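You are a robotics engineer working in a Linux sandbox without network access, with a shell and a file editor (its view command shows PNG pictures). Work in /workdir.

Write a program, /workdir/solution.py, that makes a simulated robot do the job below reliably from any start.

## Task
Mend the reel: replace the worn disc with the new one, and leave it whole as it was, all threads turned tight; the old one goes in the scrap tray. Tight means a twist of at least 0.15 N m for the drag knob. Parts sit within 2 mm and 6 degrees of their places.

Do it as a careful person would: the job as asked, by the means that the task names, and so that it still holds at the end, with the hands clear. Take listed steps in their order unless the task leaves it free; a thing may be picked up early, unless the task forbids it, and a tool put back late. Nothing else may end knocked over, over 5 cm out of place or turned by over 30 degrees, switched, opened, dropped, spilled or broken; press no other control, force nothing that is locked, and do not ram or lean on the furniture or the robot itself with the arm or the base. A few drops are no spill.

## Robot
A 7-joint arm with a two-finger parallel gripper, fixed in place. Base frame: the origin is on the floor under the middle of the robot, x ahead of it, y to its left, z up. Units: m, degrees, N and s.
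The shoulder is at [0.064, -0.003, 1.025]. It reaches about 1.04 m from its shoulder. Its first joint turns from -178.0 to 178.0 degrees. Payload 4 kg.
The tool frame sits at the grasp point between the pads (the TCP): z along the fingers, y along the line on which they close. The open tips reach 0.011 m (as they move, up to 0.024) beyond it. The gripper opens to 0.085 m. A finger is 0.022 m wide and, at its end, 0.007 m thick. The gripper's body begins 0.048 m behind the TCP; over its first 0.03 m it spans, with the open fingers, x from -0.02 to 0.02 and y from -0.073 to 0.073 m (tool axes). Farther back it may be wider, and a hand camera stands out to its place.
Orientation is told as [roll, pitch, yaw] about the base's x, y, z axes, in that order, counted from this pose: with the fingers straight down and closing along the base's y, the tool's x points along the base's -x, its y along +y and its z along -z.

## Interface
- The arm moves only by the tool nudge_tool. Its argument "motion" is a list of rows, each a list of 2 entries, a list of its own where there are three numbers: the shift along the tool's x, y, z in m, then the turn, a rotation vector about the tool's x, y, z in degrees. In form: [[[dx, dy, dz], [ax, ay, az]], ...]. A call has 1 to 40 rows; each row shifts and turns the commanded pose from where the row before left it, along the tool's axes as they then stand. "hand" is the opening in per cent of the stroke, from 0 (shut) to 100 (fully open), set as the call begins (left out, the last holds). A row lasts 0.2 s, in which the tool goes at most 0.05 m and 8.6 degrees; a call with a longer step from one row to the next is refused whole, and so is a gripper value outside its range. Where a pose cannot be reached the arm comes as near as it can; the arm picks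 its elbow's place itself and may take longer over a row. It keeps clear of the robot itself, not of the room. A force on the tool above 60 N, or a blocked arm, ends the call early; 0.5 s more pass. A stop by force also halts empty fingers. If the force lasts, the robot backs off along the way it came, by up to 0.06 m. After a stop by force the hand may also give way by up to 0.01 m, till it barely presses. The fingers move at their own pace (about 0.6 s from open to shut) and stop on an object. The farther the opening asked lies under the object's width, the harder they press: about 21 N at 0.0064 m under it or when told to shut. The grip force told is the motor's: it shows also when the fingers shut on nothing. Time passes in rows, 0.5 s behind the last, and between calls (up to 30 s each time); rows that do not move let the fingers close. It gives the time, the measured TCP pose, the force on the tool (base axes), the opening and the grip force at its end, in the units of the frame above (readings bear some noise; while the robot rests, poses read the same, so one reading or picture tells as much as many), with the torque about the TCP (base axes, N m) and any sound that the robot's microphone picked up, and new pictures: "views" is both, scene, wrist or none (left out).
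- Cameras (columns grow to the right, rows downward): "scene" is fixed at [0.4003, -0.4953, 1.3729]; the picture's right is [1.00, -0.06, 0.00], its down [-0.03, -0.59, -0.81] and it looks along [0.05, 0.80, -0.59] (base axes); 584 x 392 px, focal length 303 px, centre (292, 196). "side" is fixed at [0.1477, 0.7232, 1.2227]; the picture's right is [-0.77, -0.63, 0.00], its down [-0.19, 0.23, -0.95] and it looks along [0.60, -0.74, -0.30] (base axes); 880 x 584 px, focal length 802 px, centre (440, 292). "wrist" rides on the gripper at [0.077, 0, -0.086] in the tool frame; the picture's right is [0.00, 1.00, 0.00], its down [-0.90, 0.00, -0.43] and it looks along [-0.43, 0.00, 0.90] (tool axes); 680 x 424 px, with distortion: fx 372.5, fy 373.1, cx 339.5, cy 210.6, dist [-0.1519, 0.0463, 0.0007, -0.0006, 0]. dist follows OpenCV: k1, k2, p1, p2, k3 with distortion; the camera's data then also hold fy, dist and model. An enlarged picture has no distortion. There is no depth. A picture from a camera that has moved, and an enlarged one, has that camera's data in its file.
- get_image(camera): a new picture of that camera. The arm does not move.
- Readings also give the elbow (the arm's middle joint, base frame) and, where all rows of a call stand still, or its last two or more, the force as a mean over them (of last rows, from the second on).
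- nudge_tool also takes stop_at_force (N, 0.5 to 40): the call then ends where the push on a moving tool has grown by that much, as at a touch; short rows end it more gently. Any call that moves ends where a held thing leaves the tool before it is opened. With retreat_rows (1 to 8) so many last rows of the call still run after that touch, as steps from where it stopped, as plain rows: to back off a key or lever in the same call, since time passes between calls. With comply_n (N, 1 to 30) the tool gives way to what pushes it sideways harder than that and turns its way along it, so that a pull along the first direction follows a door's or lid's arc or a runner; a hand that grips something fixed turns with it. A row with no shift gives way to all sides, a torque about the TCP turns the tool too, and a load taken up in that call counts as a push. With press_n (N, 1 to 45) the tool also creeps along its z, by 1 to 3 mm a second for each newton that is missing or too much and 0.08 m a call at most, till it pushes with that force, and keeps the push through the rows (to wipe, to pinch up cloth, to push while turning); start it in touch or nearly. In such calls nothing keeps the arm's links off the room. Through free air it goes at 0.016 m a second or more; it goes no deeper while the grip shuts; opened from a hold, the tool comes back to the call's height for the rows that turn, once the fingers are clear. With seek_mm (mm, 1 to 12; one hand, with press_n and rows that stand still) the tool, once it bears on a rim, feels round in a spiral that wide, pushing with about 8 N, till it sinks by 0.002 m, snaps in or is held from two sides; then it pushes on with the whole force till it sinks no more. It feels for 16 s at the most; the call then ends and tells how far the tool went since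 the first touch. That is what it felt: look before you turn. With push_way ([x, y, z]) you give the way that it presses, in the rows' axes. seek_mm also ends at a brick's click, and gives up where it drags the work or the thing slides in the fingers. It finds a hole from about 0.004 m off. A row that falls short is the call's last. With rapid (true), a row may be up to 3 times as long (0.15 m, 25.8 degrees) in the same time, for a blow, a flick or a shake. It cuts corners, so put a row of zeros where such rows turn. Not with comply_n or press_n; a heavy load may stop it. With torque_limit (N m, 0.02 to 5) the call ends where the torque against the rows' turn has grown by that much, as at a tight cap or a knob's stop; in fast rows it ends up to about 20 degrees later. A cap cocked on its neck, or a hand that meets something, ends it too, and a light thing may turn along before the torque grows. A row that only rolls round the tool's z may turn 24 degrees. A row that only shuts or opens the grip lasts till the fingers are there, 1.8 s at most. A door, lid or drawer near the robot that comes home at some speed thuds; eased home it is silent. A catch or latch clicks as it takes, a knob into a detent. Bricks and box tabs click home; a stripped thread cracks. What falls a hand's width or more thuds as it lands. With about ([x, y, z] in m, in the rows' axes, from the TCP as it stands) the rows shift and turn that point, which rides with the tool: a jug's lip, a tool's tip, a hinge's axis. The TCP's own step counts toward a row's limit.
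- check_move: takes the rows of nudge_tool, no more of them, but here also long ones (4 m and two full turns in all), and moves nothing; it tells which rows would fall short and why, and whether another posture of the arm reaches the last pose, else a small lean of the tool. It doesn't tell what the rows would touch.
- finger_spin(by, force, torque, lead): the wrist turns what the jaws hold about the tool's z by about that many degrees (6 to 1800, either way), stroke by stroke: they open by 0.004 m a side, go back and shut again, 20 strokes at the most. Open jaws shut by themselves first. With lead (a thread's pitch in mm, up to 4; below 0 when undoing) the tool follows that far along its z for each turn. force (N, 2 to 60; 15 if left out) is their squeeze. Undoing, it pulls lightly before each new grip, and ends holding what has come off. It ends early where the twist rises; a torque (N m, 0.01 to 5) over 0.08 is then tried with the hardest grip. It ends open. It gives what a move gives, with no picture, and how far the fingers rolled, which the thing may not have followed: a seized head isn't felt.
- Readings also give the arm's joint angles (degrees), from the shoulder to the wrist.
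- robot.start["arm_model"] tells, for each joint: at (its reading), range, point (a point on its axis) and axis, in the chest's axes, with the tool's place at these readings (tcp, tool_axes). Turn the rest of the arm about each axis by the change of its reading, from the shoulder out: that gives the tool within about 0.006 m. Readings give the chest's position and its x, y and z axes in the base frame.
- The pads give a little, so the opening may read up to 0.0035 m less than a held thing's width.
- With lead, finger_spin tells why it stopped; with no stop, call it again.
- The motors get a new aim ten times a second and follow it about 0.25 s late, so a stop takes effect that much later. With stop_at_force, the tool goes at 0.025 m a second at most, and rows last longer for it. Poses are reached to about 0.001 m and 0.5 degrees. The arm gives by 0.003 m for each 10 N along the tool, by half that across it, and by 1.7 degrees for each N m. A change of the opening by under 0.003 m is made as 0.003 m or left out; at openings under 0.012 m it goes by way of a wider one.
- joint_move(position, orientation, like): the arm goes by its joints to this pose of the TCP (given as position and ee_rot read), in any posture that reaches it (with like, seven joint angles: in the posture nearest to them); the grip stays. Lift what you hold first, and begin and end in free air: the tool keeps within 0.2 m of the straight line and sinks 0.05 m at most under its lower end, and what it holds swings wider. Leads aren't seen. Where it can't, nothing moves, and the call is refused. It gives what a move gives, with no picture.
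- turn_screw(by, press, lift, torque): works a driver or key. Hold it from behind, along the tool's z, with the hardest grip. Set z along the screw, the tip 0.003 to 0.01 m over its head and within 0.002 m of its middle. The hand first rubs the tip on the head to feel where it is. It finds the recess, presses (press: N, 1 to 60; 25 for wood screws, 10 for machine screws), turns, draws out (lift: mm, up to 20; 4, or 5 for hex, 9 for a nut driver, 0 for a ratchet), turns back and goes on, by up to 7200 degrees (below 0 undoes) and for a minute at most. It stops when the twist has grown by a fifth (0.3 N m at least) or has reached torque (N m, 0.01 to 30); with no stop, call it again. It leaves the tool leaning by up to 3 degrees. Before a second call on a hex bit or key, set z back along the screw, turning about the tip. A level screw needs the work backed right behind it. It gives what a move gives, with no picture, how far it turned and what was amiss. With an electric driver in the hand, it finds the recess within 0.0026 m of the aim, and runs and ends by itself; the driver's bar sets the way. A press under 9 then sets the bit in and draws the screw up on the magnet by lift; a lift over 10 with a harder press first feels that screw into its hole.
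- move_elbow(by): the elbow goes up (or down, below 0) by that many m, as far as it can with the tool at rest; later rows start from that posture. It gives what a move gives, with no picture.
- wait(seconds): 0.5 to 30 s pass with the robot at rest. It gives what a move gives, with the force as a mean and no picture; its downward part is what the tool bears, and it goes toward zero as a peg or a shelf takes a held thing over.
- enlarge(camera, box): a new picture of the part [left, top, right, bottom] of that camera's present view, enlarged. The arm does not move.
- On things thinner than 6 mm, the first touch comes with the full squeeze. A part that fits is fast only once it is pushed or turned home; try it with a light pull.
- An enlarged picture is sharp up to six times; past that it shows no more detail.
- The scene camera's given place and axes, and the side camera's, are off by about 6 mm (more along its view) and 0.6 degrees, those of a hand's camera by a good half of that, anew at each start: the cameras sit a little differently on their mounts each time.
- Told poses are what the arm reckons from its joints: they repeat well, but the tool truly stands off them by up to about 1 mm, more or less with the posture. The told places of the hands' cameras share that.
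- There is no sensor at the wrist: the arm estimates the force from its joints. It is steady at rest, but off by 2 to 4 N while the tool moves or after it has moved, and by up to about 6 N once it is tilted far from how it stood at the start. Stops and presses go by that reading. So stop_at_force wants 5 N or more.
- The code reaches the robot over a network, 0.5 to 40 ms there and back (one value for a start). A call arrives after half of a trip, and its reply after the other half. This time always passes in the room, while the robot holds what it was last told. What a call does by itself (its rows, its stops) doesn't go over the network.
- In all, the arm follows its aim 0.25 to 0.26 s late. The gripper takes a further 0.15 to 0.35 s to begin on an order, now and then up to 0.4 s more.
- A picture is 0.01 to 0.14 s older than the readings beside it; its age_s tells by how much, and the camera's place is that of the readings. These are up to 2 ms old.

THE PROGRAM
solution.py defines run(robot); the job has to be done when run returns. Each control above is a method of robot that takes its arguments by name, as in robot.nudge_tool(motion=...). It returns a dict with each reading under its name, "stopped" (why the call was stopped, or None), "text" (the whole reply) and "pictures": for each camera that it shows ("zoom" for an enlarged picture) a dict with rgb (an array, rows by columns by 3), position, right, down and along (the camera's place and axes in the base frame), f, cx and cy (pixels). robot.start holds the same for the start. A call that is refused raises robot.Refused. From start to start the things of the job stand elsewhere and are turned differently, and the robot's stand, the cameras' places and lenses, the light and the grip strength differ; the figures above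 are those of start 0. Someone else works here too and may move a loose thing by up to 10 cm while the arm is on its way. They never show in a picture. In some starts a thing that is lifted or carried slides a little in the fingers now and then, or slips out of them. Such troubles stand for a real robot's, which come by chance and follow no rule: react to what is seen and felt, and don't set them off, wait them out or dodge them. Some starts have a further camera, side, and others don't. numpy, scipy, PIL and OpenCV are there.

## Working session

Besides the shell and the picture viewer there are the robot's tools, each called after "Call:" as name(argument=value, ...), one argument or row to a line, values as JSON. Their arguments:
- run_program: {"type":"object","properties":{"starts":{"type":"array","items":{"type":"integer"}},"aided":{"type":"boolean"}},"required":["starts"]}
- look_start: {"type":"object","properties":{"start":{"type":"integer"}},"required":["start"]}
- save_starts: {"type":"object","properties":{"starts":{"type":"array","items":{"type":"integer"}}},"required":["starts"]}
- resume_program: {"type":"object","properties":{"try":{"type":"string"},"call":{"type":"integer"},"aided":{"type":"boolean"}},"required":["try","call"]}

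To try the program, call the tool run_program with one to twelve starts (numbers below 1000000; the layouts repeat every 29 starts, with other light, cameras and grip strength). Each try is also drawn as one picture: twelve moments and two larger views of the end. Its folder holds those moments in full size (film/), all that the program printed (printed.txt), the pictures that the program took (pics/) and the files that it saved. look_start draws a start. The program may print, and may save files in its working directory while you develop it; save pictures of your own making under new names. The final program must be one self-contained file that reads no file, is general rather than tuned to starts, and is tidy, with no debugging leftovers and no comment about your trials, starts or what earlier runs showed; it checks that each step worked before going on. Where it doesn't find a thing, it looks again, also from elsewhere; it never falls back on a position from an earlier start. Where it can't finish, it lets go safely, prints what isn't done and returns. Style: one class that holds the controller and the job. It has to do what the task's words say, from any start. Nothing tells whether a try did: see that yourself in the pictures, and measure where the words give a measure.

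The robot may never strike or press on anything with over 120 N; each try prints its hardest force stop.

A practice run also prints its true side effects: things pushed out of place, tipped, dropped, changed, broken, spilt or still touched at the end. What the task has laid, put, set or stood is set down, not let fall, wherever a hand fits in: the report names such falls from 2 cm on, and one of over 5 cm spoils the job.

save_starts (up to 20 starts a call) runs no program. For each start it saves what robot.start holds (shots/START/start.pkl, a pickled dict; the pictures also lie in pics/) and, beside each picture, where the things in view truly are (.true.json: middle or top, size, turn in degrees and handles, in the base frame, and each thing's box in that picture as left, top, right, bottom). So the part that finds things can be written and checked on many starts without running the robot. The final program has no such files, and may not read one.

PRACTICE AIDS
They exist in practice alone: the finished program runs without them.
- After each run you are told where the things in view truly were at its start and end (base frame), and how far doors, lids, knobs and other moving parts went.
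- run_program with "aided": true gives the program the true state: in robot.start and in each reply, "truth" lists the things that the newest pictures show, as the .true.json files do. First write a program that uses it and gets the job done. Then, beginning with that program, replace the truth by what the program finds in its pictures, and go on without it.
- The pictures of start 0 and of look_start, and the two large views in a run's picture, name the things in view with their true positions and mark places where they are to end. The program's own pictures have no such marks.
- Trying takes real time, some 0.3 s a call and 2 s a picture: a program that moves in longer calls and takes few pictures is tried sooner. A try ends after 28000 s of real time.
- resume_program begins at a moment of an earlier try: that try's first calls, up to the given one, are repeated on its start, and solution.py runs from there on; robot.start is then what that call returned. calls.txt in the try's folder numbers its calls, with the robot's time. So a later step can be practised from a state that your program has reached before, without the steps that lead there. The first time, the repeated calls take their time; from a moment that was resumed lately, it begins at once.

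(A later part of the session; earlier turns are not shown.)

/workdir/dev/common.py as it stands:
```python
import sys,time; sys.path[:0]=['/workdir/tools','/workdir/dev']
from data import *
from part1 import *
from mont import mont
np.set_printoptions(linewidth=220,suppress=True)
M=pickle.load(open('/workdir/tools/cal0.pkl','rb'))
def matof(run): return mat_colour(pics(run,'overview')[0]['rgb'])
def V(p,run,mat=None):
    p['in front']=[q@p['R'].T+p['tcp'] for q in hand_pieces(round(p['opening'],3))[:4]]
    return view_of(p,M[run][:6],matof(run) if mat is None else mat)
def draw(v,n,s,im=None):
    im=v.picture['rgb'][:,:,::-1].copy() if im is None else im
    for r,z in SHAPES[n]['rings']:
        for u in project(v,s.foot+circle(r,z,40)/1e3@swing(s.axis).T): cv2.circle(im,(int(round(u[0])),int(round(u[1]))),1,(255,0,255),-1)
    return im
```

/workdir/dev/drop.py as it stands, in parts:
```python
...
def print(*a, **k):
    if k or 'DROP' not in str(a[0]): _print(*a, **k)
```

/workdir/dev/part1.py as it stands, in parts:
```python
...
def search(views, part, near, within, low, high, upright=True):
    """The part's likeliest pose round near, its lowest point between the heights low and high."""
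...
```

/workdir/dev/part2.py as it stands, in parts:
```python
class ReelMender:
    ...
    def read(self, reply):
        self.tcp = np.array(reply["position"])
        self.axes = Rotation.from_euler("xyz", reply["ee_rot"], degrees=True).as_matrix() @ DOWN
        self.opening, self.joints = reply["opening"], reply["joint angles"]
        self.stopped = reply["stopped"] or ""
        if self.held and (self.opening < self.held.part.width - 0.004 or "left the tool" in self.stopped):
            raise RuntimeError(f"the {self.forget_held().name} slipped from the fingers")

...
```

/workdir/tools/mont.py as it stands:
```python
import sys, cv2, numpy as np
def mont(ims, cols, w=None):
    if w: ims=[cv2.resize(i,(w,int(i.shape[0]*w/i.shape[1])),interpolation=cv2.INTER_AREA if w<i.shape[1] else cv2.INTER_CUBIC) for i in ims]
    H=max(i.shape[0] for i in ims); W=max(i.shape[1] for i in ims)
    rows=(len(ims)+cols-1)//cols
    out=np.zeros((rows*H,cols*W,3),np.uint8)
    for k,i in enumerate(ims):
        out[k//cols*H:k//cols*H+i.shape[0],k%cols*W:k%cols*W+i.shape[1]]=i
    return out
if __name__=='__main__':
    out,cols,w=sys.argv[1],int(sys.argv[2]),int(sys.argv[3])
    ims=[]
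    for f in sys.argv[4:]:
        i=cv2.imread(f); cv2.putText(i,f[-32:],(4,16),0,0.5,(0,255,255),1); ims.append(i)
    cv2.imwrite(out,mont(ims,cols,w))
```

```bash
cd /workdir; sed -n 330,800p dev/part2.py
```

```text
        self.shift(0.02 * UP)
        if not felt:
            raise RuntimeError("the fingers did not meet the drag knob")
        return top

    # ------------------------------------------------------------ taking and setting down

    def held_pose(self):
        return Record(foot=self.tcp + self.axes @ self.held.foot, axis=self.axes @ self.held.axis)

    def note_held(self, part, pose):
        self.held = Record(part=part, foot=(pose.foot - self.tcp) @ self.axes, axis=pose.axis @ self.axes)

    def forget_held(self):
        part = self.held.part
        self.places[part.name], self.held = self.held_pose(), None
        return part

    def check_held(self):
        """See how the held part sits in the fingers now, as it may have slid."""
        view, part, known = self.see(GRIP_BOX), self.held.part, self.held_pose()
        view.colours[:] = True
        pose = refine([view], part, known.foot, known.axis, 0.0015)
        for lean in (0, 0, 0.1, 0.1):
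            slid = refine([view], part, pose.foot, pose.axis, 0.003, 0.004, lean)
            pose = slid if slid.score > 1.1 * pose.score else pose
        if pose.score < FAINT:
            raise RuntimeError(f"the {part.name} does not sit well in the fingers")
        self.note_held(part, pose)

    def grasps(self, part, pose):
        """Tool poses that pinch the part's round side, each with its slant against the part's axis."""
        plain = part in (KNOB, COLLAR)
        first = self.facing(pose.foot) if pose.axis[2] > 0.999 else azimuth(pose.axis)
        yaws = pose.heading + np.array([0, 180]) if part is SPOOL else first + np.arange(0, 360, 15)
        slants = [0, 6, -6, 12, -12] + [sign * angle for angle in range(20, 181 if plain else 91, 10) for sign in (1, -1)]
        for yaw, slant in product(yaws, slants):
            axes, sine = attitude(yaw, pose.axis) @ turn(ACROSS, slant), abs(np.sin(np.radians(slant)))
            height = min(part.tip + 0.011 * sine, part.height / 2 if plain else 1)
            tip = pose.foot + pose.axis * (height if abs(slant) < 90 else part.height - height)
            yield tip + axes[:, 2] * (0.006 * sine ** 2 - TIP_REACH), axes, slant

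    def plan_grasp(self, part, pose):
        """The grasp with room round the hand that lets the part be set down most nearly upright."""
        points = self.hand_points(part.width + 0.014)
        options = []
        for position, axes, slant in self.grasps(part, pose):
            twist = abs(wrap(pose_vector(position, axes)[3] - self.facing(position)))
            lean = angle_between(-axes[:, 2], UP)
            if twist > 135 or lean > 45 or not self.reaches(position, axes):
                continue
            cost = abs(slant - np.clip(slant, *LEAN_LIMITS)) + 0.6 * abs(slant) + 0.4 * lean + twist / 30
            if not self.on_spindle(pose):
                room = min(self.headroom(position - axes[:, 2] * back, axes, points, but=part, margin=0.004)
                           for back in (0, 0.02, 0.05))
                cost += 10000 * max(0, -room) + 200 * self.crowding(position, axes, points)
            options.append((cost, position, axes))
        if not options:
            raise RuntimeError(f"the {part.name} lies where the hand cannot take it")
        return min(options, key=lambda option: option[0])[1:]

    def pick(self, part, pose):
        """Grip the part, following it if it has been moved, and lift it clear."""
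        for _ in range(4):
            position, axes = self.plan_grasp(part, pose)
            threaded = self.on_spindle(pose)
            back = max(0.03, self.base[2] + SPINDLE_TOP + 0.02 - pose.foot[2] - part.tip) if threaded else 0.055
            self.travel(position - axes[:, 2] * back, axes, part.width + 0.014)
            if threaded:
                break
            close = refine([self.see()], part, pose.foot, pose.axis, 0.002)
            if close.score > FAINT and np.linalg.norm(close.foot - pose.foot) < 0.004:
                position, pose = position + close.foot - pose.foot, close
                break
            pose = self.find(part)
        else:
            raise RuntimeError(f"the {part.name} does not stay in its place")
        self.move(position, axes, step=0.005, stop_at_force=10)
        if np.linalg.norm(self.tcp - position) > 0.004:
            raise RuntimeError(f"the fingers met something on the way to the {part.name}")
        if threaded and part is KNOB:
            pose = self.unscrew(pose)
        self.nudge([STILL], part.width - 0.01)
        if abs(self.opening - part.width) > 0.003:
            raise RuntimeError(f"the fingers missed the {part.name}")
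        self.note_held(part, pose)
        self.lift_clear()

    def lift_clear(self):
        pose = self.held_pose()
        threaded = self.on_spindle(pose)
        self.shift(UP * (self.base[2] + SPINDLE_TOP + 0.008 - pose.foot[2] if threaded else 0.012), 0.006)

    def unscrew(self, pose):
        """Turn the knob off its thread; gives its pose as the fingers then hold it."""
        for _ in range(6):
            self.read(self.robot.finger_spin(by=-1440, lead=-1.0, force=20, torque=0.6))
            if "come off" in self.stopped:
                return Record(foot=self.tcp + self.axes[:, 2] * (TIP_REACH + KNOB.tip), axis=-self.axes[:, 2])
        raise RuntimeError("the drag knob has not come off")

    def holding_at(self, foot, yaw):
        """The tool pose that holds the part upright with its foot there."""
        axes = turn(UP, yaw) @ swing(DOWN @ self.held.axis).T @ DOWN
        return foot - axes @ self.held.foot, axes

    def resting_at(self, spot):
        """The tool pose that rests the held part on the spot, as nearly upright as the hand can."""
        slant = np.degrees(np.arctan2(self.held.axis[0], -self.held.axis[2]))
        for lean in np.arange(np.clip(slant, *LEAN_LIMITS), LEAN_LIMITS[1] + 1, 2):
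            axes = attitude(self.facing(spot)) @ turn(ACROSS, lean)
            outline = self.held_outline() @ axes.T
            position = spot - [*outline.mean(0)[:2], outline[:, 2].min()]
            if self.reaches(position, axes):
                return position, axes
        raise RuntimeError("a place is out of reach")

    def set_down(self, depth):
        self.shift(-depth * UP, 0.002, stop_at_force=6)
        if not self.stopped:
            raise RuntimeError(f"nothing bears the {self.held.part.name}")
        self.release()

    def release(self):
        """Open the fingers and draw them back."""
        width = self.forget_held().width if self.held else self.opening
        self.nudge([STILL], width + 0.014)
        self.shift(-0.05 * self.axes[:, 2], 0.012)

    def parking_spot(self):
        """A free place near the reel for the held part, with room for the hand and a clear way there."""
        part, spots = self.held.part, self.floor.cells[::2, ::2].reshape(-1, 3)
        radius, distance = max(part.radius, 0.03), gap(spots, self.base)
        room, detour = self.floor.room[::2, ::2].ravel() - radius, np.zeros(len(spots))
        others = [(pose.foot, max(PARTS[name].radius, 0.03)) for name, pose in self.places.items()
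                  if name != part.name and gap(pose.foot, self.base) > 0.02]
        for foot, size in others + [(self.tray.middle, 0.09)] * bool(self.tray):
            room = np.minimum(room, gap(spots, foot) - radius - size)
            share = np.clip(((spots - self.base) @ ((foot - self.base) * FLAT)) / np.maximum(distance, 0.01) ** 2, 0, 1)
            passing = gap(self.base + share[:, None] * (spots - self.base), foot)
            detour += np.maximum(0, part.radius + size + 0.01 - passing)
        cost = distance + 2 * detour - 1.5 * np.minimum(room, 0.05)
        usable = (room > 0.02) & (np.abs(gap(spots, self.shoulder) - 0.5) < 0.16)
        points = self.hand_points(self.opening + 0.014)
        for spot in spots[usable][np.argsort(cost[usable])]:
            with suppress(RuntimeError):
                pose = self.resting_at(spot)
                if self.headroom(*pose, points[points[:, 2] < -0.01], margin=0.012) > 0.008 and (
                        not self.crowding(*pose, points)):
                    return spot
        raise RuntimeError(f"there is no room for the {part.name}")

    def park(self):
        self.travel(*self.resting_at(self.parking_spot() + 0.014 * UP))
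        self.set_down(0.03)

    def fetch(self, part, pose):
        """Get the part squarely into the hand; one taken at a slant is stood up and taken again."""
        for _ in range(5):
            self.pick(part, pose)
            if self.held.axis[2] < -0.99:
                return
            self.park()
            pose = self.find(part)
        raise RuntimeError(f"the {part.name} cannot be taken squarely")

    # ------------------------------------------------------------ the steps of the job

    def take_off(self, part):
        for _ in range(5):
            pose = self.find(part)
            if self.standing(pose):
                return
            self.pick(part, pose)
            self.park()
        raise RuntimeError(f"the {part.name} does not stand on the bench")

    def scrap(self, part):
        if not self.tray:
            self.find_tray(self.look_round(self.base))
        self.pick(part, self.find(part))
        for _ in range(4):
            known = self.tray.middle
            self.travel(*self.resting_at(known + 0.075 * UP))
            self.tray = search_tray(self.see(), known, 0.13, self.base[2])
            if self.tray.score < FAINT:
                self.tray = None
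                raise RuntimeError("the scrap tray is not where it was")
            if gap(self.tray.middle, known) < 0.005:
                break
        self.travel(*self.resting_at(self.tray.middle + (TRAY_FLOOR + 0.014) * UP))
        self.set_down(0.03)
        self.find_tray(self.look_round(self.tray.middle))
        if not self.in_tray(part, self.find(part)):
            raise RuntimeError(f"the {part.name} is not in the tray")

    def aim(self, yaw):
        """Bring the held part over the spindle's tip, true to its axis."""
        self.travel(*self.holding_at(self.base + UP * (SPINDLE_TOP + 0.012), yaw))
        self.check_held()
        self.move(*self.holding_at(self.base + UP * (SPINDLE_TOP + 0.003), yaw))

    def put_on(self, part):
        pose = self.find(part)
        if self.seated(part, pose) and (part is not SPOOL or abs(wrap(2 * (pose.heading - self.spool_heading))) < 8):
            return
        self.fetch(part, pose)
        self.aim(180 + wrap(2 * self.spool_heading) / 2 if part is SPOOL else self.facing(self.base))
        seat = self.base[2] + part.seat
        for tries in range(3):
            if tries:
                self.nudge([STILL] * 10, press_n=12, seek_mm=3)
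            self.shift(UP * (seat - 0.004 - self.held_pose().foot[2]), 0.003, stop_at_force=10)
            if self.held_pose().foot[2] < seat + 0.002 + 0.003 * tries:
                break
        else:
            raise RuntimeError(f"the {part.name} does not go down the spindle")
        self.release()
        if not self.seated(part, self.find(part)):
            raise RuntimeError(f"the {part.name} is not on its seat")

    def screw_on(self, part):
        self.fetch(part, self.find(part))
        self.aim(self.facing(self.base) + 90)
        self.shift(-0.014 * UP, 0.002, stop_at_force=6)
        self.nudge([[[0, 0, 0], [0, 0, 12]]] * 18, press_n=5)
        self.release()
        pose = self.find(part)
        if not self.on_spindle(pose):
            raise RuntimeError("the drag knob has not caught its thread")
        self.travel(pose.foot + UP * (TIP_REACH + 0.04), attitude(180), part.width + 0.014)
        for call in range(6):
            height = max(pose.foot[2] - self.base[2] - 0.002 * call, part.seat) + part.tip + TIP_REACH
            upright = attitude(pose_vector(self.tcp, self.axes)[3])
            self.move(self.base + UP * height, upright, step=0.005, stop_at_force=10)
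            self.read(self.robot.finger_spin(by=1440, lead=1.0, force=20, torque=TIGHT))
            if "torque" in self.stopped:
                break
        else:
            raise RuntimeError("the drag knob does not get tight")
        self.release()
        if abs(self.touch_knob() - self.base[2] - part.seat - part.height) > 0.001:
            raise RuntimeError("the drag knob is tight but not home")

    # ------------------------------------------------------------ the job

    def let_go(self):
        """Free the hand after a setback, setting down what it still holds."""
        if self.held:
            with suppress(*self.setbacks):
                self.lift_clear()
                return self.park()
        with suppress(*self.setbacks):
            if self.held:
                self.shift(-0.2 * UP, 0.004, stop_at_force=6)
        with suppress(*self.setbacks):
            self.release()

    def persist(self, what, step, *parts):
        for _ in range(6):
            try:
                step(*parts)
                return True
            except self.setbacks as setback:
                print(f"Setback in the step '{what}': {setback}.")
                self.let_go()
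        return False

    def mend(self):
        steps = [("find the reel", self.survey)]
        steps += [(f"take off the {part.name}", self.take_off, part) for part in (KNOB, COLLAR, SPOOL, PLATE)]
        steps += [("put the worn disc in the tray", self.scrap, WORN_DISC)]
        steps += [(f"put on the {part.name}", self.put_on, part) for part in (NEW_DISC, PLATE, SPOOL, COLLAR)]
        steps += [("screw the drag knob tight", self.screw_on, KNOB)]
        while steps and self.persist(*steps[0]):
            steps.pop(0)
        with suppress(*self.setbacks):
            self.shift(0.06 * UP, 0.02)
        print("Not done: " + "; ".join(step[0] for step in steps) + "." if steps else "The reel is mended.")


def run(robot):
    ReelMender(robot).mend()
```

```bash
cd /workdir; cat dev/tail.py dev/drop.py dev/lg.py; for f in t5 t8 t10 t11 t12; do echo "--- $f"; cat dev/$f.py; done; ls runs | tail -40; nproc
```

```text
# ======================= development only =======================
import pickle, time, traceback, sys
def _instrument():
    C = ReelMender
    log = open('log.txt', 'w'); S = Record(depth=0, n=0, truth={}, seen=set(), t=0)
    def say(*a): print('%6.1f' % S.t, '  ' * S.depth + ' '.join(map(str, a)), file=log, flush=True)
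    def fmt(x):
        if isinstance(x, Record):
            if hasattr(x, 'name'): return x.name
            if hasattr(x, 'foot'): return 'foot%s tilt%.1f s%.2f%s' % (np.round(x.foot * 1e3, 1).tolist(), angle_between(x.axis, UP), getattr(x, 'score', -1), '' if getattr(x, 'heading', None) is None else ' h%.0f' % x.heading)
            if hasattr(x, 'middle'): return 'tray%s h%.0f s%.2f' % (np.round(x.middle * 1e3).tolist(), x.heading, x.score)
            return 'view'
        if isinstance(x, np.ndarray): return str(np.round(x * 1e3, 1).tolist()) if x.shape == (3,) else 'yl' + str(np.round(pose_vector(np.zeros(3), x)[3:]).tolist()) if x.shape == (3, 3) else 'arr'
        if isinstance(x, (tuple, list)): return '(' + ','.join(fmt(y) for y in x[:4]) + ')'
        if isinstance(x, float): return '%.4f' % x
        return str(x)[:40]
    def truth(name):
        t = S.truth.get(name)
        return 'TRUE %s z%s tilt%s yaw%s%s' % (t['centre'], t['foot_top_z'], t['tilt'], t['yaw'], '' if name in S.seen else ' OLD') if t and 'centre' in t else ''
    def wrapm(name):
        f = getattr(C, name)
        def g(self, *a, **k):
            brief = name in ('spot_on_spindle', 'spot_on_bench', 'plan_grasp', 'parking_spot', 'touch_knob', 'check_held')
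            if not brief: say(name, *map(fmt, a))
            S.depth += 1; before = fmt(self.held_pose()) if name == 'check_held' else ''
            try: r = f(self, *a, **k)
            except Exception as e:
                S.depth -= 1; say('!!', name, repr(e)[:150]); raise
            S.depth -= 1
            if name == 'check_held': say('held', before, '->', fmt(self.held_pose()), truth(self.held.part.name))
            elif name in ('find_tray',): say('=', fmt(self.tray), truth('scrap tray'))
            elif name == 'survey': say('= base', fmt(self.base), 'mount', np.round(self.mount[:3] * 1e3, 1), np.round(np.degrees(self.mount[3:]), 2), self.reel_heading, self.spool_heading, truth('drag knob')); pickle.dump(self.floor, open('floor.pkl', 'wb'))
            elif r is not None: say('=', name, fmt(r), truth(a[0].name) if name in ('find', 'examine') else '')
            return r
        setattr(C, name, g)
    for n in 'survey find find_tray examine spot_on_spindle spot_on_bench plan_grasp pick park parking_spot touch_knob check_held take_off scrap put_on screw_on let_go aim fetch set_down'.split(): wrapm(n)
    for n in ('search', 'search_tray', 'refine'):
        def wrapf(n, f=globals()[n]):
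            def g(*a, **k):
                r = f(*a, **k)
                if sys._getframe(1).f_code.co_name not in ('search', 'spot_on_spindle', 'spot_on_bench'): say('.', n, fmt(r))
                return r
            globals()[n] = g
        wrapf(n)
    read = C.read
    def rd(self, o):
        S.t = o['time']; S.calls = getattr(S, 'calls', -1) + 1
        extra = [l[:130] for l in o['text'].split('\n') if l.split(':')[0] not in ('time', 'position', 'ee_rot', 'wrist_force', 'ft_torque', 'opening', 'grip_force', 'joint angles', 'elbow', 'chest position', 'chest axes', 'mean force', "joints allow a turn about the tool's z of") and 'changed by as much' not in l]
        say('  #%d' % S.calls, np.round(np.array(o['position']) * 1e3, 1).tolist(), [round(x) for x in o['ee_rot']], 'o%.1f' % (o['opening'] * 1e3), 'F', o['wrist_force'], 'j3 %d j7 %d' % (o['joint angles'][2], o['joint angles'][6]), 'STOP' if o['stopped'] else '', *extra)
        return read(self, o)
    C.read = rd
    class Spy:
        def __init__(s, r): s.r = r
        def __getattr__(s, n):
            f = getattr(s.r, n)
            if n not in ('get_image', 'enlarge'): return f
            def g(**k):
                o = f(**k); S.seen = set(); S.calls += 1
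                for x in o.get('truth') or []:
                    if 'centre' in x or x['name'] not in S.truth: S.truth[x['name']] = x; S.seen.add(x['name'])
                return o
            return g
    pic = C.picture
    def pc(self, box=None):
        p = pic(self, box); name = 'd%03d' % S.n; S.n += 1; say('  #%d pic' % S.calls, name)
        cv2.imwrite(name + '.png', p['rgb'][:, :, ::-1])
        pickle.dump(dict({k: v for k, v in p.items() if k != 'rgb'}, truth={k: S.truth[k] for k in S.seen}, state={k: v for k, v in vars(self).items() if k not in ('robot', 'setbacks', 'floor')}), open(name + '.pkl', 'wb'))
        return p
    C.picture = pc
    return Spy
_plain_run = run
def run(robot):
    _plain_run(_instrument()(robot))

# ======================= development only: deliberate drops =======================
import os
_rng = np.random.default_rng(int.from_bytes(os.urandom(4), 'little'))
_nudge = ReelMender.nudge
_count = {}
def _dropping(self, rows, opening=None, **options):
    if self.held and len(rows) > 4 and sys._getframe(2).f_code.co_name == 'travel' and self.held.axis[2] < -0.99:
        f = sys._getframe(); names = []
        while f: names.append(f.f_code.co_name); f = f.f_back
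        key = (self.held.part.name, 'take_off' in names)
        p, R, near = self.tcp.copy(), self.axes.copy(), []
        for k, (d, r) in enumerate(rows):
            p = p + R @ d; R = R @ Rotation.from_rotvec(r, degrees=True).as_matrix()
            if 0.015 < gap(p, self.base) < 0.11: near.append(k)
        if near and _count.get(key, 0) < DROPS and _rng.random() < 0.8:
            _count[key] = _count.get(key, 0) + 1
            k = max(int(_rng.choice(near)) - 1, 0)
            if k: _nudge(self, rows[:k])
            held, self.held = self.held, None
            _nudge(self, rows[k:k + 4], held.part.width + 0.006)
            self.held = held; self.forget_held()
            raise RuntimeError('DROP')
    return _nudge(self, rows, opening, **options)
ReelMender.nudge = _dropping
DROPS = 1
_print = print
def print(*a, **k):
    if k or 'DROP' not in str(a[0]): _print(*a, **k)
import sys,pickle,time; sys.path[:0]=['/workdir/tools','/workdir/dev']
from part1 import *
from mont import mont
np.set_printoptions(linewidth=220,suppress=True)
def load(run,n):
    f='/workdir/runs/%s/d%03d'%(run,n)
    p=pickle.load(open(f+'.pkl','rb')); p['rgb']=cv2.imread(f+'.png')[:,:,::-1].copy()
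    s=Record(**p['state']); return view_of(p,s.mount,s.mat),s,p['truth']
def draw(v,n,s,im=None,col=(255,0,255)):
    im=v.picture['rgb'][:,:,::-1].copy() if im is None else im
    for r,z in SHAPES[n]['rings']:
        for u in project(v,s.foot+circle(r,z,40)/1e3@swing(s.axis).T): cv2.circle(im,(int(round(u[0])),int(round(u[1]))),1,col,-1)
    return im
def heldpose(s): return Record(foot=s.tcp+s.axes@s.held.foot,axis=s.axes@s.held.axis)
--- t5
from common import *
import collections
res=collections.defaultdict(list)
for run in RUNS:
    mat=matof(run); o=pics(run,'overview')[0]; v=V(o,run,mat); k=foot(o,'drag knob')
    v0=view_of(o,np.zeros(6),mat)
    s=search([v0],REEL,np.array([.6,0,0]),.7,.68,.9)
    t=o['truth']['scrap tray']; tr=search_tray(v,k,.7,.73); d=search([v],NEW_DISC,k,.6,.73,.73)
    C=[V(p,run,mat) for p in pics(run,'cal')]; c=k+M[run][6:9]*FLAT
    print(run[-7:],'reel',np.round((s.foot-k+[0,0,.056])*1e3),'%.2f'%s.score,'tray',np.round((tr.middle-(t.get('centre') or t['top']))[:2]*1e3,1),round(wrap(2*(tr.heading-t.get('yaw',0)))/2,1),'%.2f'%tr.score,'disc %.2f'%d.score,
      'foot',heading_of(C,REEL_FOOT,c*FLAT+UP*.73),'handles',heading_of(C[1:2],HANDLES,c*FLAT+UP*.778),'tray2',[round(search_tray(V(p,run,mat),tr.middle,.15,.73).score,2) for p in pics(run,'tray')+pics(run,'put_worn_disc')+pics(run,'over_drag_collar')[:1]])
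    if run not in RUNS[3::2]: continue
    for p in pics(run,'over_*')+pics(run,'mounted_*')+pics(run,'bare'):
        v=V(p,run,mat); on=gap(p['tcp'],c)<.005
        for n,P in list(PARTS.items())[:6]:
            t=p['truth'].get(n); here=t and 'centre' in t and gap(foot(p,n),c)<.003
            if on:
                s=search([v],P,c,.003,.73+P.seat-.002,.73+SPINDLE_TOP)
                top=here and p['tag'].endswith(n)
                res[n,'spindle','top' if top else 'under' if here else 'no'].append(round(s.score,2))
                if top: res[n,'spindle','dz'].append(round((s.foot[2]-.73-P.seat)*1e3,1))
            elif p['tag'].startswith('over'):
                s=search([v],P,p['tcp'],.3,.73,.73); ok=t and 'centre' in t and gap(s.foot,foot(p,n))<.01
                res[n,'bench',('centre' if p['tag'].endswith(n) else 'side') if ok else 'no'].append(round(s.score,2))
for k in sorted(res): print(k,sorted(res[k])[-12:] if k[2] in('no','under') else sorted(res[k]))
--- t8
from lg import *
rng=np.random.default_rng(1)
def check(view,part,known):
    pose = refine([view], part, known.foot, known.axis, 0.0015)
    for lean in (0,0, 0.06):
        slid = refine([view], part, pose.foot, pose.axis, 0.003, 0.004, lean)
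        pose = slid if slid.score > 1.08 * pose.score else pose
    return pose
for n in (23,27,31,34,37,40,46,50):
    v,s,t=load('010_start14',n); h=heldpose(s); part=s.held.part; v.colours[:]=True
    t0=time.time(); a=check(v,part,h)
    print(n,part.name,np.round(h.foot*1e3,1),np.round(a.foot*1e3,1),'%.1f %.2f'%(angle_between(a.axis,h.axis),a.score),t[part.name]['centre'],t[part.name]['foot_top_z'],'%.1fs'%(time.time()-t0))
    for dz,dx,dp in ((3,0,0),(6,0,0),(4,3,0),(4,-3,0),(3,0,6),(3,0,-6)):
        ax=turn(s.axes[:,1],dp)@a.axis
        k=Record(foot=a.foot+(a.axis-ax)*part.height*0.9+UP*dz/1e3+s.axes[:,0]*dx/1e3,axis=ax); b=check(v,part,k)
        print('     ',np.round((b.foot-a.foot)*1e3,1),'%.1f %.2f'%(angle_between(a.axis,b.axis),b.score),end='')
    print()
--- t10
from lg import *
import glob
def after(run,k=0):
    L=open('/workdir/runs/%s/log.txt'%run).read().split('\n')
    i=[j for j,l in enumerate(L) if "RuntimeError('DROP')" in l and ('!! take_off' in l or '!! scrap' in l or '!! put_on' in l)][k]
    return [int(l.split('pic d')[1]) for l in L[i:] if 'pic d' in l]
if __name__=='__main__':
  ims=[]
  for run,name,k,c in (('28','drag knob',-1,None),('29','drag collar',-1,None),('30','drag collar',-1,None),('31','drag knob',-1,None),('33','drag knob',-1,None),('36','line spool',-1,None),('34','line spool',-1,[.658,-.045,.76]),('35','worn disc',-1,[.741,-.061,.745])):
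    run='012_start'+run; ns=after(run,k)[:16]; got=[]
    for n in ns:
        v,s,t=load(run,n)
        if c is None and name not in t: continue
        C=np.array(c or t[name]['centre']); u=project(v,C); d=np.linalg.norm(v.origin-C)
        if 30<u[0]<650 and 30<u[1]<390 and v.shown[int(u[1]),int(u[0])]:
            h=int(PARTS[name].radius*1.9/d*372); im=cv2.getRectSubPix(v.picture['rgb'][:,:,::-1].copy(),(2*h,2*h),(float(u[0]),float(u[1])))
            im=cv2.resize(im,(220,220),interpolation=cv2.INTER_CUBIC); cv2.putText(im,'%s %d'%(run[-2:],n),(3,14),0,.5,(0,255,255),1); got.append(im)
    ims+=(got+[np.zeros((220,220,3),np.uint8)]*4)[:4]
  cv2.imwrite('/workdir/view/a.png',mont(ims,8))
--- t11
from lg import *
from t10 import after
import part1
CASES=(('28','drag knob',None,90),('29','drag collar',None,90),('30','drag collar',None,90),('31','drag knob',None,180),('33','drag knob',None,87),('32','drag knob',None,0),('27','drag knob',None,0),('36','line spool',None,90),('34','line spool',[.658,-.052,.762],157),('35','worn disc',[.741,-.061,.745],177))
for run,name,c,tilt in CASES:
    if len(sys.argv)>1 and run not in sys.argv[1:]: continue
    run='012_start'+run; part=PARTS[name]; ns=after(run,-1)[:14]; out=[]
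    for n in ns:
        v,s,t=load(run,n)
        C=np.array(c or (t[name]['centre'] if name in t else [0,0,0])); u=project(v,C); d=np.linalg.norm(v.origin-C)
        vis=(c or name in t) and 30<u[0]<650 and 30<u[1]<390 and v.shown[int(u[1]),int(u[0])] and C[2]>.7
        a=search([v],part,s.base,1.0,s.base[2],s.base[2],upright=False); b=search([v],part,s.base,0.13,s.base[2],s.base[2]+SPINDLE_TOP,upright=False)
        p=max(a,b,key=lambda p:p.score); mid=p.foot+p.axis*part.height/2
        ok=vis and np.linalg.norm(project(v,mid)-u)*d/372<0.012
        out.append(('OK%.2f/%.0f'%(p.score,angle_between(p.axis,UP)) if ok else ('MISS' if vis else 'no')+'%.2f%s'%(p.score,np.round(mid[:2]*100).astype(int).tolist() if p.score>.4 else '')))
    print(run[-2:],name,tilt,*out,flush=True)
--- t12
from lg import *
from t10 import after
CASES=(('28','drag knob',None,90),('29','drag collar',None,90),('30','drag collar',None,90),('31','drag knob',None,180),('36','line spool',None,90),('34','line spool',[.665,-.05,.762],157))
ims=[]; REF={}
for run,name,c,tilt in CASES:
    run='012_start'+run; part=PARTS[name]; ns=after(run,-1)[:24]; vs=[]
    for n in ns:
        v,s,t=load(run,n)
        C=np.array(c or (t[name]['centre'] if name in t else [0,0,0])); u=project(v,C); d=np.linalg.norm(v.origin-C)
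        if (c or name in t) and 60<u[0]<620 and 60<u[1]<360 and v.shown[int(u[1]),int(u[0])] and C[2]>.7 and d<.36: vs.append(v); CC=C
    vs=vs[:4]
    p=max((search(vs,part,CC,0.015,CC[2]-part.radius-.003,CC[2],upright=False) for _ in range(2)),key=lambda p:p.score); REF[run]=p
    mid=p.foot+p.axis*part.height/2
    print(run,name,np.round((mid-CC)*1e3,1),'tilt %.0f'%angle_between(p.axis,UP),'%.2f'%p.score,[('%.2f'%likeness([v],part,p.foot[None],p.axis[None],0.0004)[0],'%.2f'%likeness([v],part,p.foot[None],p.axis[None])[0]) for v in vs])
    got=[]
    for v in vs:
        u=project(v,mid); d=np.linalg.norm(v.origin-mid); h=int(part.radius*1.6/d*372); k=220/(2*h)
        im=cv2.resize(cv2.getRectSubPix(v.picture['rgb'][:,:,::-1].copy(),(2*h,2*h),(float(u[0]),float(u[1]))),(220,220),interpolation=cv2.INTER_CUBIC)
        sight=v.origin-p.foot; m=template(name,30*int(np.linalg.norm(sight)/.03+1)); ac=unit(np.cross(p.axis,sight)); Fm=np.stack([np.cross(ac,p.axis),ac,p.axis]); row=int((np.degrees(np.arcsin(unit(sight)@p.axis))+90)//2)
        for P,W,col in ((m.points,m.edge_weight[row],(255,0,255)),(m.faces,m.face_weight[row],(255,255,0))):
            for q,w in zip(project(v,p.foot+P@Fm),W):
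                if w>0.25*W.max(): cv2.circle(im,tuple(int(x) for x in (q-u)*k+110),1,col,-1)
        got.append(im)
    ims+=(got+[np.zeros((220,220,3),np.uint8)]*4)[:4]
cv2.imwrite('/workdir/view/a.png',mont(ims,8)); pickle.dump(REF,open('ref.pkl','wb'))
004_start1
005_start1
006_start1
007_start1
008_start0
008_start2
008_start3
009_start10
009_start11
009_start12
009_start13
009_start4
009_start5
009_start6
009_start7
009_start8
009_start9
010_start14
011_start15
011_start16
011_start17
011_start18
011_start19
011_start20
011_start21
011_start22
011_start23
011_start24
011_start25
011_start26
012_start27
012_start28
012_start29
012_start30
012_start31
012_start32
012_start33
012_start34
012_start35
012_start36
2
```

```bash
cd /workdir/dev; (python3 t5.py > /tmp/t5.out 2>&1 &) ; python3 t8.py; sleep 60; cat /tmp/t5.out
```

```text
23 new disc [609.1 198.9 858.2] [608.4 199.1 858.2] 0.0 0.59 [0.609, 0.2, 0.867] [0.858, 0.876] 0.3s
      [0.5 0.  0.7] 0.0 0.59      [0.1 0.  0.2] 0.0 0.59      [0.5 0.  0.7] 0.0 0.59      [ 0.1 -0.   0.1] 0.0 0.59      [ 0.1 -0.1  0.2] 0.5 0.59      [ 0.2 -0.1  0.2] 0.5 0.59
27 ratchet plate [610.8 198.6 858.2] [610.2 198.5 858.2] 0.0 0.60 [0.61, 0.199, 0.866] [0.858, 0.874] 0.3s
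      [0.1 0.  0.1] 0.0 0.60      [0.1 0.  0.1] 0.0 0.60      [0.1 0.  0.1] 0.0 0.60      [0.1 0.  0.1] 0.0 0.60      [4.  0.  3.3] 6.0 0.38      [-4.8 -0.4 -4.4] 6.0 0.44
31 line spool [611.2 200.5 856.7] [611.  200.1 856.7] 0.0 0.46 [0.611, 0.201, 0.884] [0.857, 0.91] 0.5s
      [0.  0.  0.1] 0.0 0.46      [0.  0.  0.1] 0.0 0.46      [0.  0.  0.1] 0.0 0.46      [0.  0.  0.1] 0.0 0.46      [0.9 0.1 0. ] 1.0 0.48      [-8.9 -0.2 -5.7] 6.0 0.31
34 line spool [610.2 200.  857.2] [610.2 199.9 857.2] 0.0 0.44 [0.61, 0.2, 0.884] [0.858, 0.911] 0.5s
      [ 0. -0.  0.] 0.0 0.44      [0. 0. 0.] 0.0 0.44      [-0.  0. -0.] 0.0 0.44      [0. 0. 0.] 0.0 0.44      [-0.6 -0.8 -0.8] 1.0 0.46      [-5.7  0.  -1.6] 6.0 0.27
37 line spool [610.4 199.3 857.1] [611.  199.2 857.1] 0.0 0.44 [0.61, 0.2, 0.884] [0.857, 0.91] 0.4s
      [0.1 0.  0.2] 0.0 0.44      [ 0.2 -0.   0.2] 0.0 0.44      [0.2 0.  0.3] 0.0 0.44      [ 0.2 -0.   0.3] 0.0 0.44      [-1.1  1.3 -1. ] 1.8 0.46      [-9.2  0.3 -6.2] 6.0 0.33
40 line spool [609.5 198.3 855.9] [609.3 197.7 853.2] 0.0 0.52 [0.609, 0.198, 0.88] [0.853, 0.907] 0.5s
      [0. 0. 0.] 0.0 0.52      [0.  0.  0.1] 0.0 0.52      [ 0. -0.  0.] 0.0 0.52      [0. 0. 0.] 0.0 0.52      [ 1.1 -0.4  0.3] 1.2 0.54      [ 1.1 -0.4  0.3] 1.1 0.54
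46 drag collar [610.1 199.9 856.9] [610.5 199.9 856.9] 0.0 0.68 [0.611, 0.201, 0.863] [0.857, 0.869] 0.3s
      [-0.2 -0.  -0.3] 0.0 0.68      [-0.2 -0.  -0.3] 0.0 0.68      [-0.2 -0.  -0.3] 0.0 0.68      [-0.2 -0.  -0.3] 0.0 0.68      [-0.3 -0.  -0.3] 0.1 0.68      [-0.3 -0.  -0.4] 0.1 0.68
50 drag knob [610.1 198.4 857.5] [610.3 198.2 857.5] 0.0 0.75 [0.61, 0.199, 0.867] [0.858, 0.876] 0.2s
      [-0.1  0.4  0.5] 0.0 0.75      [-0.1  0.4  0.5] 0.0 0.75      [-0.1  0.4  0.4] 0.0 0.75      [-0.1  0.3  0.4] 0.0 0.75      [-0.2 -2.2 -1.7] 2.7 0.78      [-0.2 -2.2 -1.7] 2.9 0.78
```

```bash
sleep 45; cat /tmp/t5.out; cd /workdir; grep -n "Setback" runs/011*/printed.txt; grep -h "slipped" -A12 runs/011*/log.txt | grep -E "= find|slipped" | cut -c1-200
```

```text
runs/011_start18/printed.txt:1:Setback in the step 'put on the new disc': the fingers missed the new disc.
runs/011_start18/printed.txt:2:Setback in the step 'put on the ratchet plate': the ratchet plate is not on its seat.
runs/011_start19/printed.txt:1:Setback in the step 'put on the new disc': the new disc slipped from the fingers.
runs/011_start20/printed.txt:1:Setback in the step 'put on the drag collar': the fingers missed the drag collar.
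runs/011_start21/printed.txt:1:Setback in the step 'put on the new disc': the new disc slipped from the fingers.
runs/011_start24/printed.txt:1:Setback in the step 'put on the ratchet plate': the fingers missed the ratchet plate.
 369.9   !! aim RuntimeError('the new disc slipped from the fingers')
 369.9 !! put_on RuntimeError('the new disc slipped from the fingers')
 373.6   = find foot[533.2, -29.9, 729.8] tilt0.0 s0.88 TRUE [0.533, -0.031, 0.739] z[0.73, 0.747] tilt0 yaw-153.0
 388.0   !! aim RuntimeError('the new disc slipped from the fingers')
 388.0 !! put_on RuntimeError('the new disc slipped from the fingers')
```

```bash
sleep 20; cat /tmp/t5.out; cd /workdir; ls runs/011_start19; cat runs/011*/printed.txt; grep -h "!! " runs/011*/log.txt runs/010*/log.txt| cut -c1-200
```

```text
_start0 reel [ 3. -2.  4.] 0.91 tray [ 1.6 -5.8] -0.1 1.02 disc 0.86 foot 0.0 handles -180.0 tray2 [1.06, 0.86, 0.32]
_start2 reel [ 0. -4.  5.] 0.92 tray [-2.5 -4.9] 0.3 0.99 disc 0.80 foot 0.0 handles -180.0 tray2 [1.05, 0.87, 0.0]
_start3 reel [5. 1. 9.] 0.87 tray [ 0.3 -2.2] 0.4 0.80 disc 0.79 foot 0.0 handles -180.0 tray2 [1.07, 0.89, 0.0]
start10 reel [ 2. -4.  1.] 0.85 tray [-2.6 -1.5] 0.2 1.00 disc 0.76 foot 0.0 handles -180.0 tray2 [1.08, 0.89, 0.0]
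start11 reel [3. 2. 8.] 0.80 tray [2.  0.7] 0.0 0.97 disc 0.81 foot 0.0 handles -180.0 tray2 [1.03, 0.86, 0.0]
start12 reel [ 1. -1. 10.] 0.84 tray [ 0.6 -0.5] 0.3 1.03 disc 0.74 foot 0.0 handles -180.0 tray2 [1.05, 0.86, 0.0]
start13 reel [ 5. -4.  6.] 0.83 tray [-0.1 -0.2] 0.4 1.01 disc 0.85 foot 0.0 handles -1.0 tray2 [1.04, 0.88, 0.0]
_start4 reel [-2.  3.  9.] 0.88 tray [-0.6 -1.1] -0.4 0.79 disc 0.76 foot 0.0 handles -1.0 tray2 [0.75, 0.85, 0.0]
_start5 reel [-4. -0. -4.] 0.84 tray [ 5.2 -4.8] 0.7 1.05 disc 0.90 foot 1.0 handles 1.0 tray2 [1.06, 0.86, 0.0]
_start6 reel [ 5.  0. 15.] 0.86 tray [-6.8 -0.2] 0.3 0.85 disc 0.73 foot 0.0 handles 179.0 tray2 [0.0]
_start7 reel [ 1. -2. 12.] 0.85 tray [-8.7 -3.5] 0.4 0.73 disc 0.77 foot -1.0 handles -1.0 tray2 [0.71, 0.82, 0.0]
_start8 reel [ 1. -3.  2.] 0.84 tray [ 0.7 -1.9] 0.2 1.04 disc 0.90 foot 0.0 handles -180.0 tray2 [1.06, 0.9, 0.0]
_start9 reel [ 2. -3. 10.] 0.88 tray [5.3 6.9] 0.2 0.92 disc 0.84 foot 0.0 handles -180.0 tray2 [0.98, 0.86, 0.0]
('drag collar', 'bench', 'centre') [0.95, 0.95, 0.95, 0.96]
('drag collar', 'bench', 'no') [0.0, 0.0, 0.0, 0.0, 0.0, 0.0, 0.0, 0.0, 0.0, 0.22]
('drag collar', 'bench', 'side') [0.16, 0.17, 0.84, 0.85, 0.88, 0.91, 0.92]
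('drag collar', 'spindle', 'dz') [np.float64(-2.0), np.float64(-0.4), np.float64(-0.4), np.float64(-0.1), np.float64(-0.0), np.float64(0.2), np.float64(0.3), np.float64(0.7), np.float64(1.7)]
('drag collar', 'spindle', 'no') [0.0, 0.0, 0.0, 0.0, 0.0, 0.0, 0.0, 0.0, 0.0, 0.0, 0.0, 0.0]
('drag collar', 'spindle', 'top') [0.62, 0.63, 0.65, 0.66, 0.66, 0.67, 0.68, 0.7, 0.7]
('drag knob', 'bench', 'centre') [0.91, 0.92, 0.93, 0.94]
('drag knob', 'bench', 'no') [0.36, 0.36, 0.39, 0.39]
('drag knob', 'bench', 'side') [0.88, 0.89, 0.9, 0.91, 0.94, 0.95, 0.96, 0.96, 0.96, 0.97, 0.98, 0.98, 0.98]
('drag knob', 'spindle', 'no') [0.08, 0.08, 0.09, 0.09, 0.11, 0.12, 0.12, 0.14, 0.14, 0.14, 0.16, 0.16]
('line spool', 'bench', 'centre') [0.76, 0.76, 0.77, 0.78, 0.81]
('line spool', 'bench', 'no') [0.0, 0.0, 0.0, 0.0, 0.11, 0.13, 0.14, 0.18, 0.22, 0.24, 0.26, 0.27]
('line spool', 'spindle', 'dz') [np.float64(1.5), np.float64(1.9), np.float64(2.2), np.float64(2.2), np.float64(2.6), np.float64(2.6), np.float64(2.9), np.float64(3.4), np.float64(3.6)]
('line spool', 'spindle', 'no') [0.0, 0.05, 0.06, 0.06, 0.07, 0.07, 0.09, 0.1, 0.12, 0.12, 0.2, 0.34]
('line spool', 'spindle', 'top') [0.61, 0.63, 0.64, 0.64, 0.64, 0.64, 0.65, 0.66, 0.68]
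('line spool', 'spindle', 'under') [0.3, 0.31, 0.34, 0.35, 0.36, 0.37, 0.38, 0.38, 0.41]
('new disc', 'bench', 'centre') [0.95, 0.96, 0.97, 0.97]
('new disc', 'bench', 'no') [0.01, 0.02, 0.02, 0.1, 0.1, 0.1, 0.11, 0.11, 0.14, 0.15, 0.17, 0.2]
('new disc', 'spindle', 'dz') [np.float64(-0.8), np.float64(0.3), np.float64(0.6), np.float64(0.7)]
('new disc', 'spindle', 'no') [0.06, 0.06, 0.08, 0.08, 0.09, 0.1, 0.12, 0.12, 0.12, 0.12, 0.13, 0.14]
('new disc', 'spindle', 'top') [0.73, 0.74, 0.74, 0.75]
('new disc', 'spindle', 'under') [0.0, 0.07, 0.08, 0.09, 0.1, 0.1, 0.1, 0.12, 0.12, 0.12, 0.12, 0.15]
('ratchet plate', 'bench', 'centre') [0.76, 0.77, 0.79, 0.8]
('ratchet plate', 'bench', 'no') [0.25, 0.25, 0.26, 0.26, 0.26, 0.26, 0.27, 0.27, 0.27, 0.28, 0.28, 0.29]
('ratchet plate', 'spindle', 'dz') [np.float64(4.2), np.float64(5.3), np.float64(5.4), np.float64(5.6), np.float64(5.9), np.float64(6.0), np.float64(6.3), np.float64(6.7)]
('ratchet plate', 'spindle', 'no') [0.12, 0.13, 0.13, 0.17, 0.22, 0.23, 0.24, 0.25, 0.32, 0.39, 0.44, 0.46]
('ratchet plate', 'spindle', 'top') [0.65, 0.66, 0.67, 0.7, 0.71, 0.71, 0.73, 0.74]
('ratchet plate', 'spindle', 'under') [0.0, 0.05, 0.07, 0.07, 0.09, 0.09]
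('worn disc', 'bench', 'no') [0.09, 0.1, 0.13, 0.13, 0.13, 0.14, 0.14, 0.15, 0.15, 0.17, 0.17, 0.18]
('worn disc', 'bench', 'side') [0.32, 0.66, 0.75, 0.77]
('worn disc', 'spindle', 'dz') [np.float64(-9.0), np.float64(2.4), np.float64(2.7), np.float64(3.3)]
('worn disc', 'spindle', 'no') [0.06, 0.06, 0.06, 0.07, 0.08, 0.15, 0.17, 0.22, 0.33, 0.34, 0.34, 0.35]
('worn disc', 'spindle', 'top') [0.66, 0.66, 0.68, 0.68]
('worn disc', 'spindle', 'under') [0.14, 0.15, 0.15, 0.15]
calls.txt
d000.pkl
d000.png
d001.pkl
d001.png
d002.pkl
d002.png
d003.pkl
d003.png
d004.pkl
d004.png
d005.pkl
d005.png
d006.pkl
d006.png
d007.pkl
d007.png
d008.pkl
d008.png
d009.pkl
d009.png
d010.pkl
d010.png
d011.pkl
d011.png
d012.pkl
d012.png
d013.pkl
d013.png
d014.pkl
d014.png
d015.pkl
d015.png
d016.pkl
d016.png
d017.pkl
d017.png
d018.pkl
d018.png
d019.pkl
d019.png
d020.pkl
d020.png
d021.pkl
d021.png
d022.pkl
d022.png
d023.pkl
d023.png
d024.pkl
d024.png
d025.pkl
d025.png
d026.pkl
d026.png
d027.pkl
d027.png
d028.pkl
d028.png
d029.pkl
d029.png
d030.pkl
d030.png
d031.pkl
d031.png
d032.pkl
d032.png
d033.pkl
d033.png
d034.pkl
d034.png
d035.pkl
d035.png
d036.pkl
d036.png
d037.pkl
d037.png
d038.pkl
d038.png
d039.pkl
d039.png
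d040.pkl
d040.png
d041.pkl
d041.png
d042.pkl
d042.png
d043.pkl
d043.png
d044.pkl
d044.png
d045.pkl
d045.png
film
film.png
floor.pkl
log.txt
pics
printed.txt
solution.py
The reel is mended.
The reel is mended.
The reel is mended.
Setback in the step 'put on the new disc': the fingers missed the new disc.
Setback in the step 'put on the ratchet plate': the ratchet plate is not on its seat.
The reel is mended.
Setback in the step 'put on the new disc': the new disc slipped from the fingers.
The reel is mended.
Setback in the step 'put on the drag collar': the fingers missed the drag collar.
The reel is mended.
Setback in the step 'put on the new disc': the new disc slipped from the fingers.
The reel is mended.
The reel is mended.
The reel is mended.
Setback in the step 'put on the ratchet plate': the fingers missed the ratchet plate.
The reel is mended.
The reel is mended.
The reel is mended.
 358.9     !! pick RuntimeError('the fingers missed the new disc')
 358.9   !! fetch RuntimeError('the fingers missed the new disc')
 358.9 !! put_on RuntimeError('the fingers missed the new disc')
 410.6 !! put_on RuntimeError('the ratchet plate is not on its seat')
 369.9   !! aim RuntimeError('the new disc slipped from the fingers')
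 369.9 !! put_on RuntimeError('the new disc slipped from the fingers')
 434.6     !! pick RuntimeError('the fingers missed the drag collar')
 434.6   !! fetch RuntimeError('the fingers missed the drag collar')
 434.6 !! put_on RuntimeError('the fingers missed the drag collar')
 388.0   !! aim RuntimeError('the new disc slipped from the fingers')
 388.0 !! put_on RuntimeError('the new disc slipped from the fingers')
 388.6     !! pick RuntimeError('the fingers missed the ratchet plate')
 388.6   !! fetch RuntimeError('the fingers missed the ratchet plate')
 388.6 !! put_on RuntimeError('the fingers missed the ratchet plate')
 270.9   !! park RuntimeError('the drag collar slipped from the fingers')
 270.9 !! take_off RuntimeError('the drag collar slipped from the fingers')
 411.3     !! check_held RuntimeError('the line spool does not sit well in the fingers')
 411.3   !! aim RuntimeError('the line spool does not sit well in the fingers')
 411.3 !! put_on RuntimeError('the line spool does not sit well in the fingers')
 433.6     !! check_held RuntimeError('the line spool does not sit well in the fingers')
 433.6   !! aim RuntimeError('the line spool does not sit well in the fingers')
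 433.6 !! put_on RuntimeError('the line spool does not sit well in the fingers')
 455.6     !! check_held RuntimeError('the line spool does not sit well in the fingers')
 455.6   !! aim RuntimeError('the line spool does not sit well in the fingers')
 455.6 !! put_on RuntimeError('the line spool does not sit well in the fingers')
 499.6   !! aim RuntimeError('the drag collar slipped from the fingers')
 499.6 !! put_on RuntimeError('the drag collar slipped from the fingers')
```

```bash
cd /workdir; python3 - <<'E'
import re,glob,collections
res=collections.defaultdict(list)
for f in sorted(glob.glob('runs/01[01]*/log.txt')):
    L=open(f).read().split('\n'); cur=None
    for l in L:
        m=re.match(r'\s*[\d.]+\s+find (.*)',l)
        if m: cur=m.group(1)
        m=re.search(r'= find foot\[(.*?)\] tilt(\S+) s(\S+).*TRUE \[(.*?)\] z\[(.*?),',l)
        if m:
            z=float(m.group(1).split(',')[2]); tz=float(m.group(5))*1e3
            if tz>740: res[cur].append((round(z-tz,1),float(m.group(3))))
for k,v in res.items(): print(k,sorted(x[0] for x in v),'\n   ',sorted(x[1] for x in v))
E
```

```text
drag knob [-1.0, -0.8, -0.6, -0.5, -0.4, -0.3, -0.2, -0.2, -0.2, -0.2, -0.1, -0.1, -0.1, -0.1, 0.0, 0.1, 0.1, 0.2, 0.2, 0.3, 0.3, 0.4, 0.5, 0.5, 0.5, 0.9] 
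    [0.87, 0.87, 0.88, 0.88, 0.88, 0.89, 0.89, 0.89, 0.89, 0.89, 0.89, 0.9, 0.9, 0.9, 0.9, 0.9, 0.9, 0.9, 0.9, 0.91, 0.91, 0.91, 0.91, 0.91, 0.92, 0.92]
drag collar [-2.9, -2.3, -2.2, -2.0, -1.9, -1.7, -1.7, -1.7, -1.7, -1.7, -1.6, -1.3, -1.0, -0.9, -0.8, -0.8, -0.8, -0.6, -0.4, -0.3, -0.3, -0.2, -0.1, -0.1, 0.1, 0.1] 
    [0.66, 0.67, 0.67, 0.67, 0.67, 0.67, 0.67, 0.68, 0.68, 0.68, 0.68, 0.68, 0.68, 0.69, 0.69, 0.69, 0.69, 0.69, 0.7, 0.7, 0.7, 0.71, 0.71, 0.71, 0.72, 0.72]
line spool [-3.2, -3.2, -3.2, -2.8, -2.0, -1.8, -1.4, -1.4, -1.3, -1.3, -0.8, -0.8, -0.8, -0.7, -0.6, -0.5, -0.5, -0.4, -0.4, -0.2, -0.1, 0.1, 0.1, 0.2, 0.3, 0.3] 
    [0.55, 0.56, 0.57, 0.58, 0.59, 0.59, 0.59, 0.6, 0.6, 0.61, 0.61, 0.61, 0.62, 0.62, 0.62, 0.62, 0.62, 0.63, 0.63, 0.63, 0.63, 0.65, 0.65, 0.65, 0.65, 0.67]
ratchet plate [-3.2, -3.2, -3.1, -2.8, -2.1, -1.5, -1.4, -1.1, -1.0, -0.8, -0.5, -0.5, -0.3, -0.2, -0.1, 0.2, 0.2, 0.2, 0.3, 0.7, 1.0, 1.4, 1.6, 1.9, 2.2, 2.2, 3.1, 3.4] 
    [0.58, 0.6, 0.61, 0.61, 0.62, 0.62, 0.63, 0.63, 0.63, 0.64, 0.64, 0.64, 0.64, 0.65, 0.65, 0.66, 0.67, 0.67, 0.67, 0.68, 0.68, 0.68, 0.69, 0.7, 0.7, 0.73, 0.82, 0.82]
worn disc [-3.2, -3.2, -2.3, -1.9, -1.0, -0.9, -0.4, -0.3, -0.2, 0.4, 0.4, 0.5, 0.7] 
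    [0.63, 0.64, 0.65, 0.65, 0.65, 0.65, 0.66, 0.66, 0.66, 0.67, 0.67, 0.68, 0.68]
new disc [-3.2, -2.7, -2.3, -1.6, -1.0, -0.8, -0.7, -0.5, -0.1, 0.0, 0.1, 0.1, 1.9] 
    [0.72, 0.72, 0.73, 0.73, 0.73, 0.74, 0.75, 0.75, 0.76, 0.76, 0.77, 0.77, 0.78]
```

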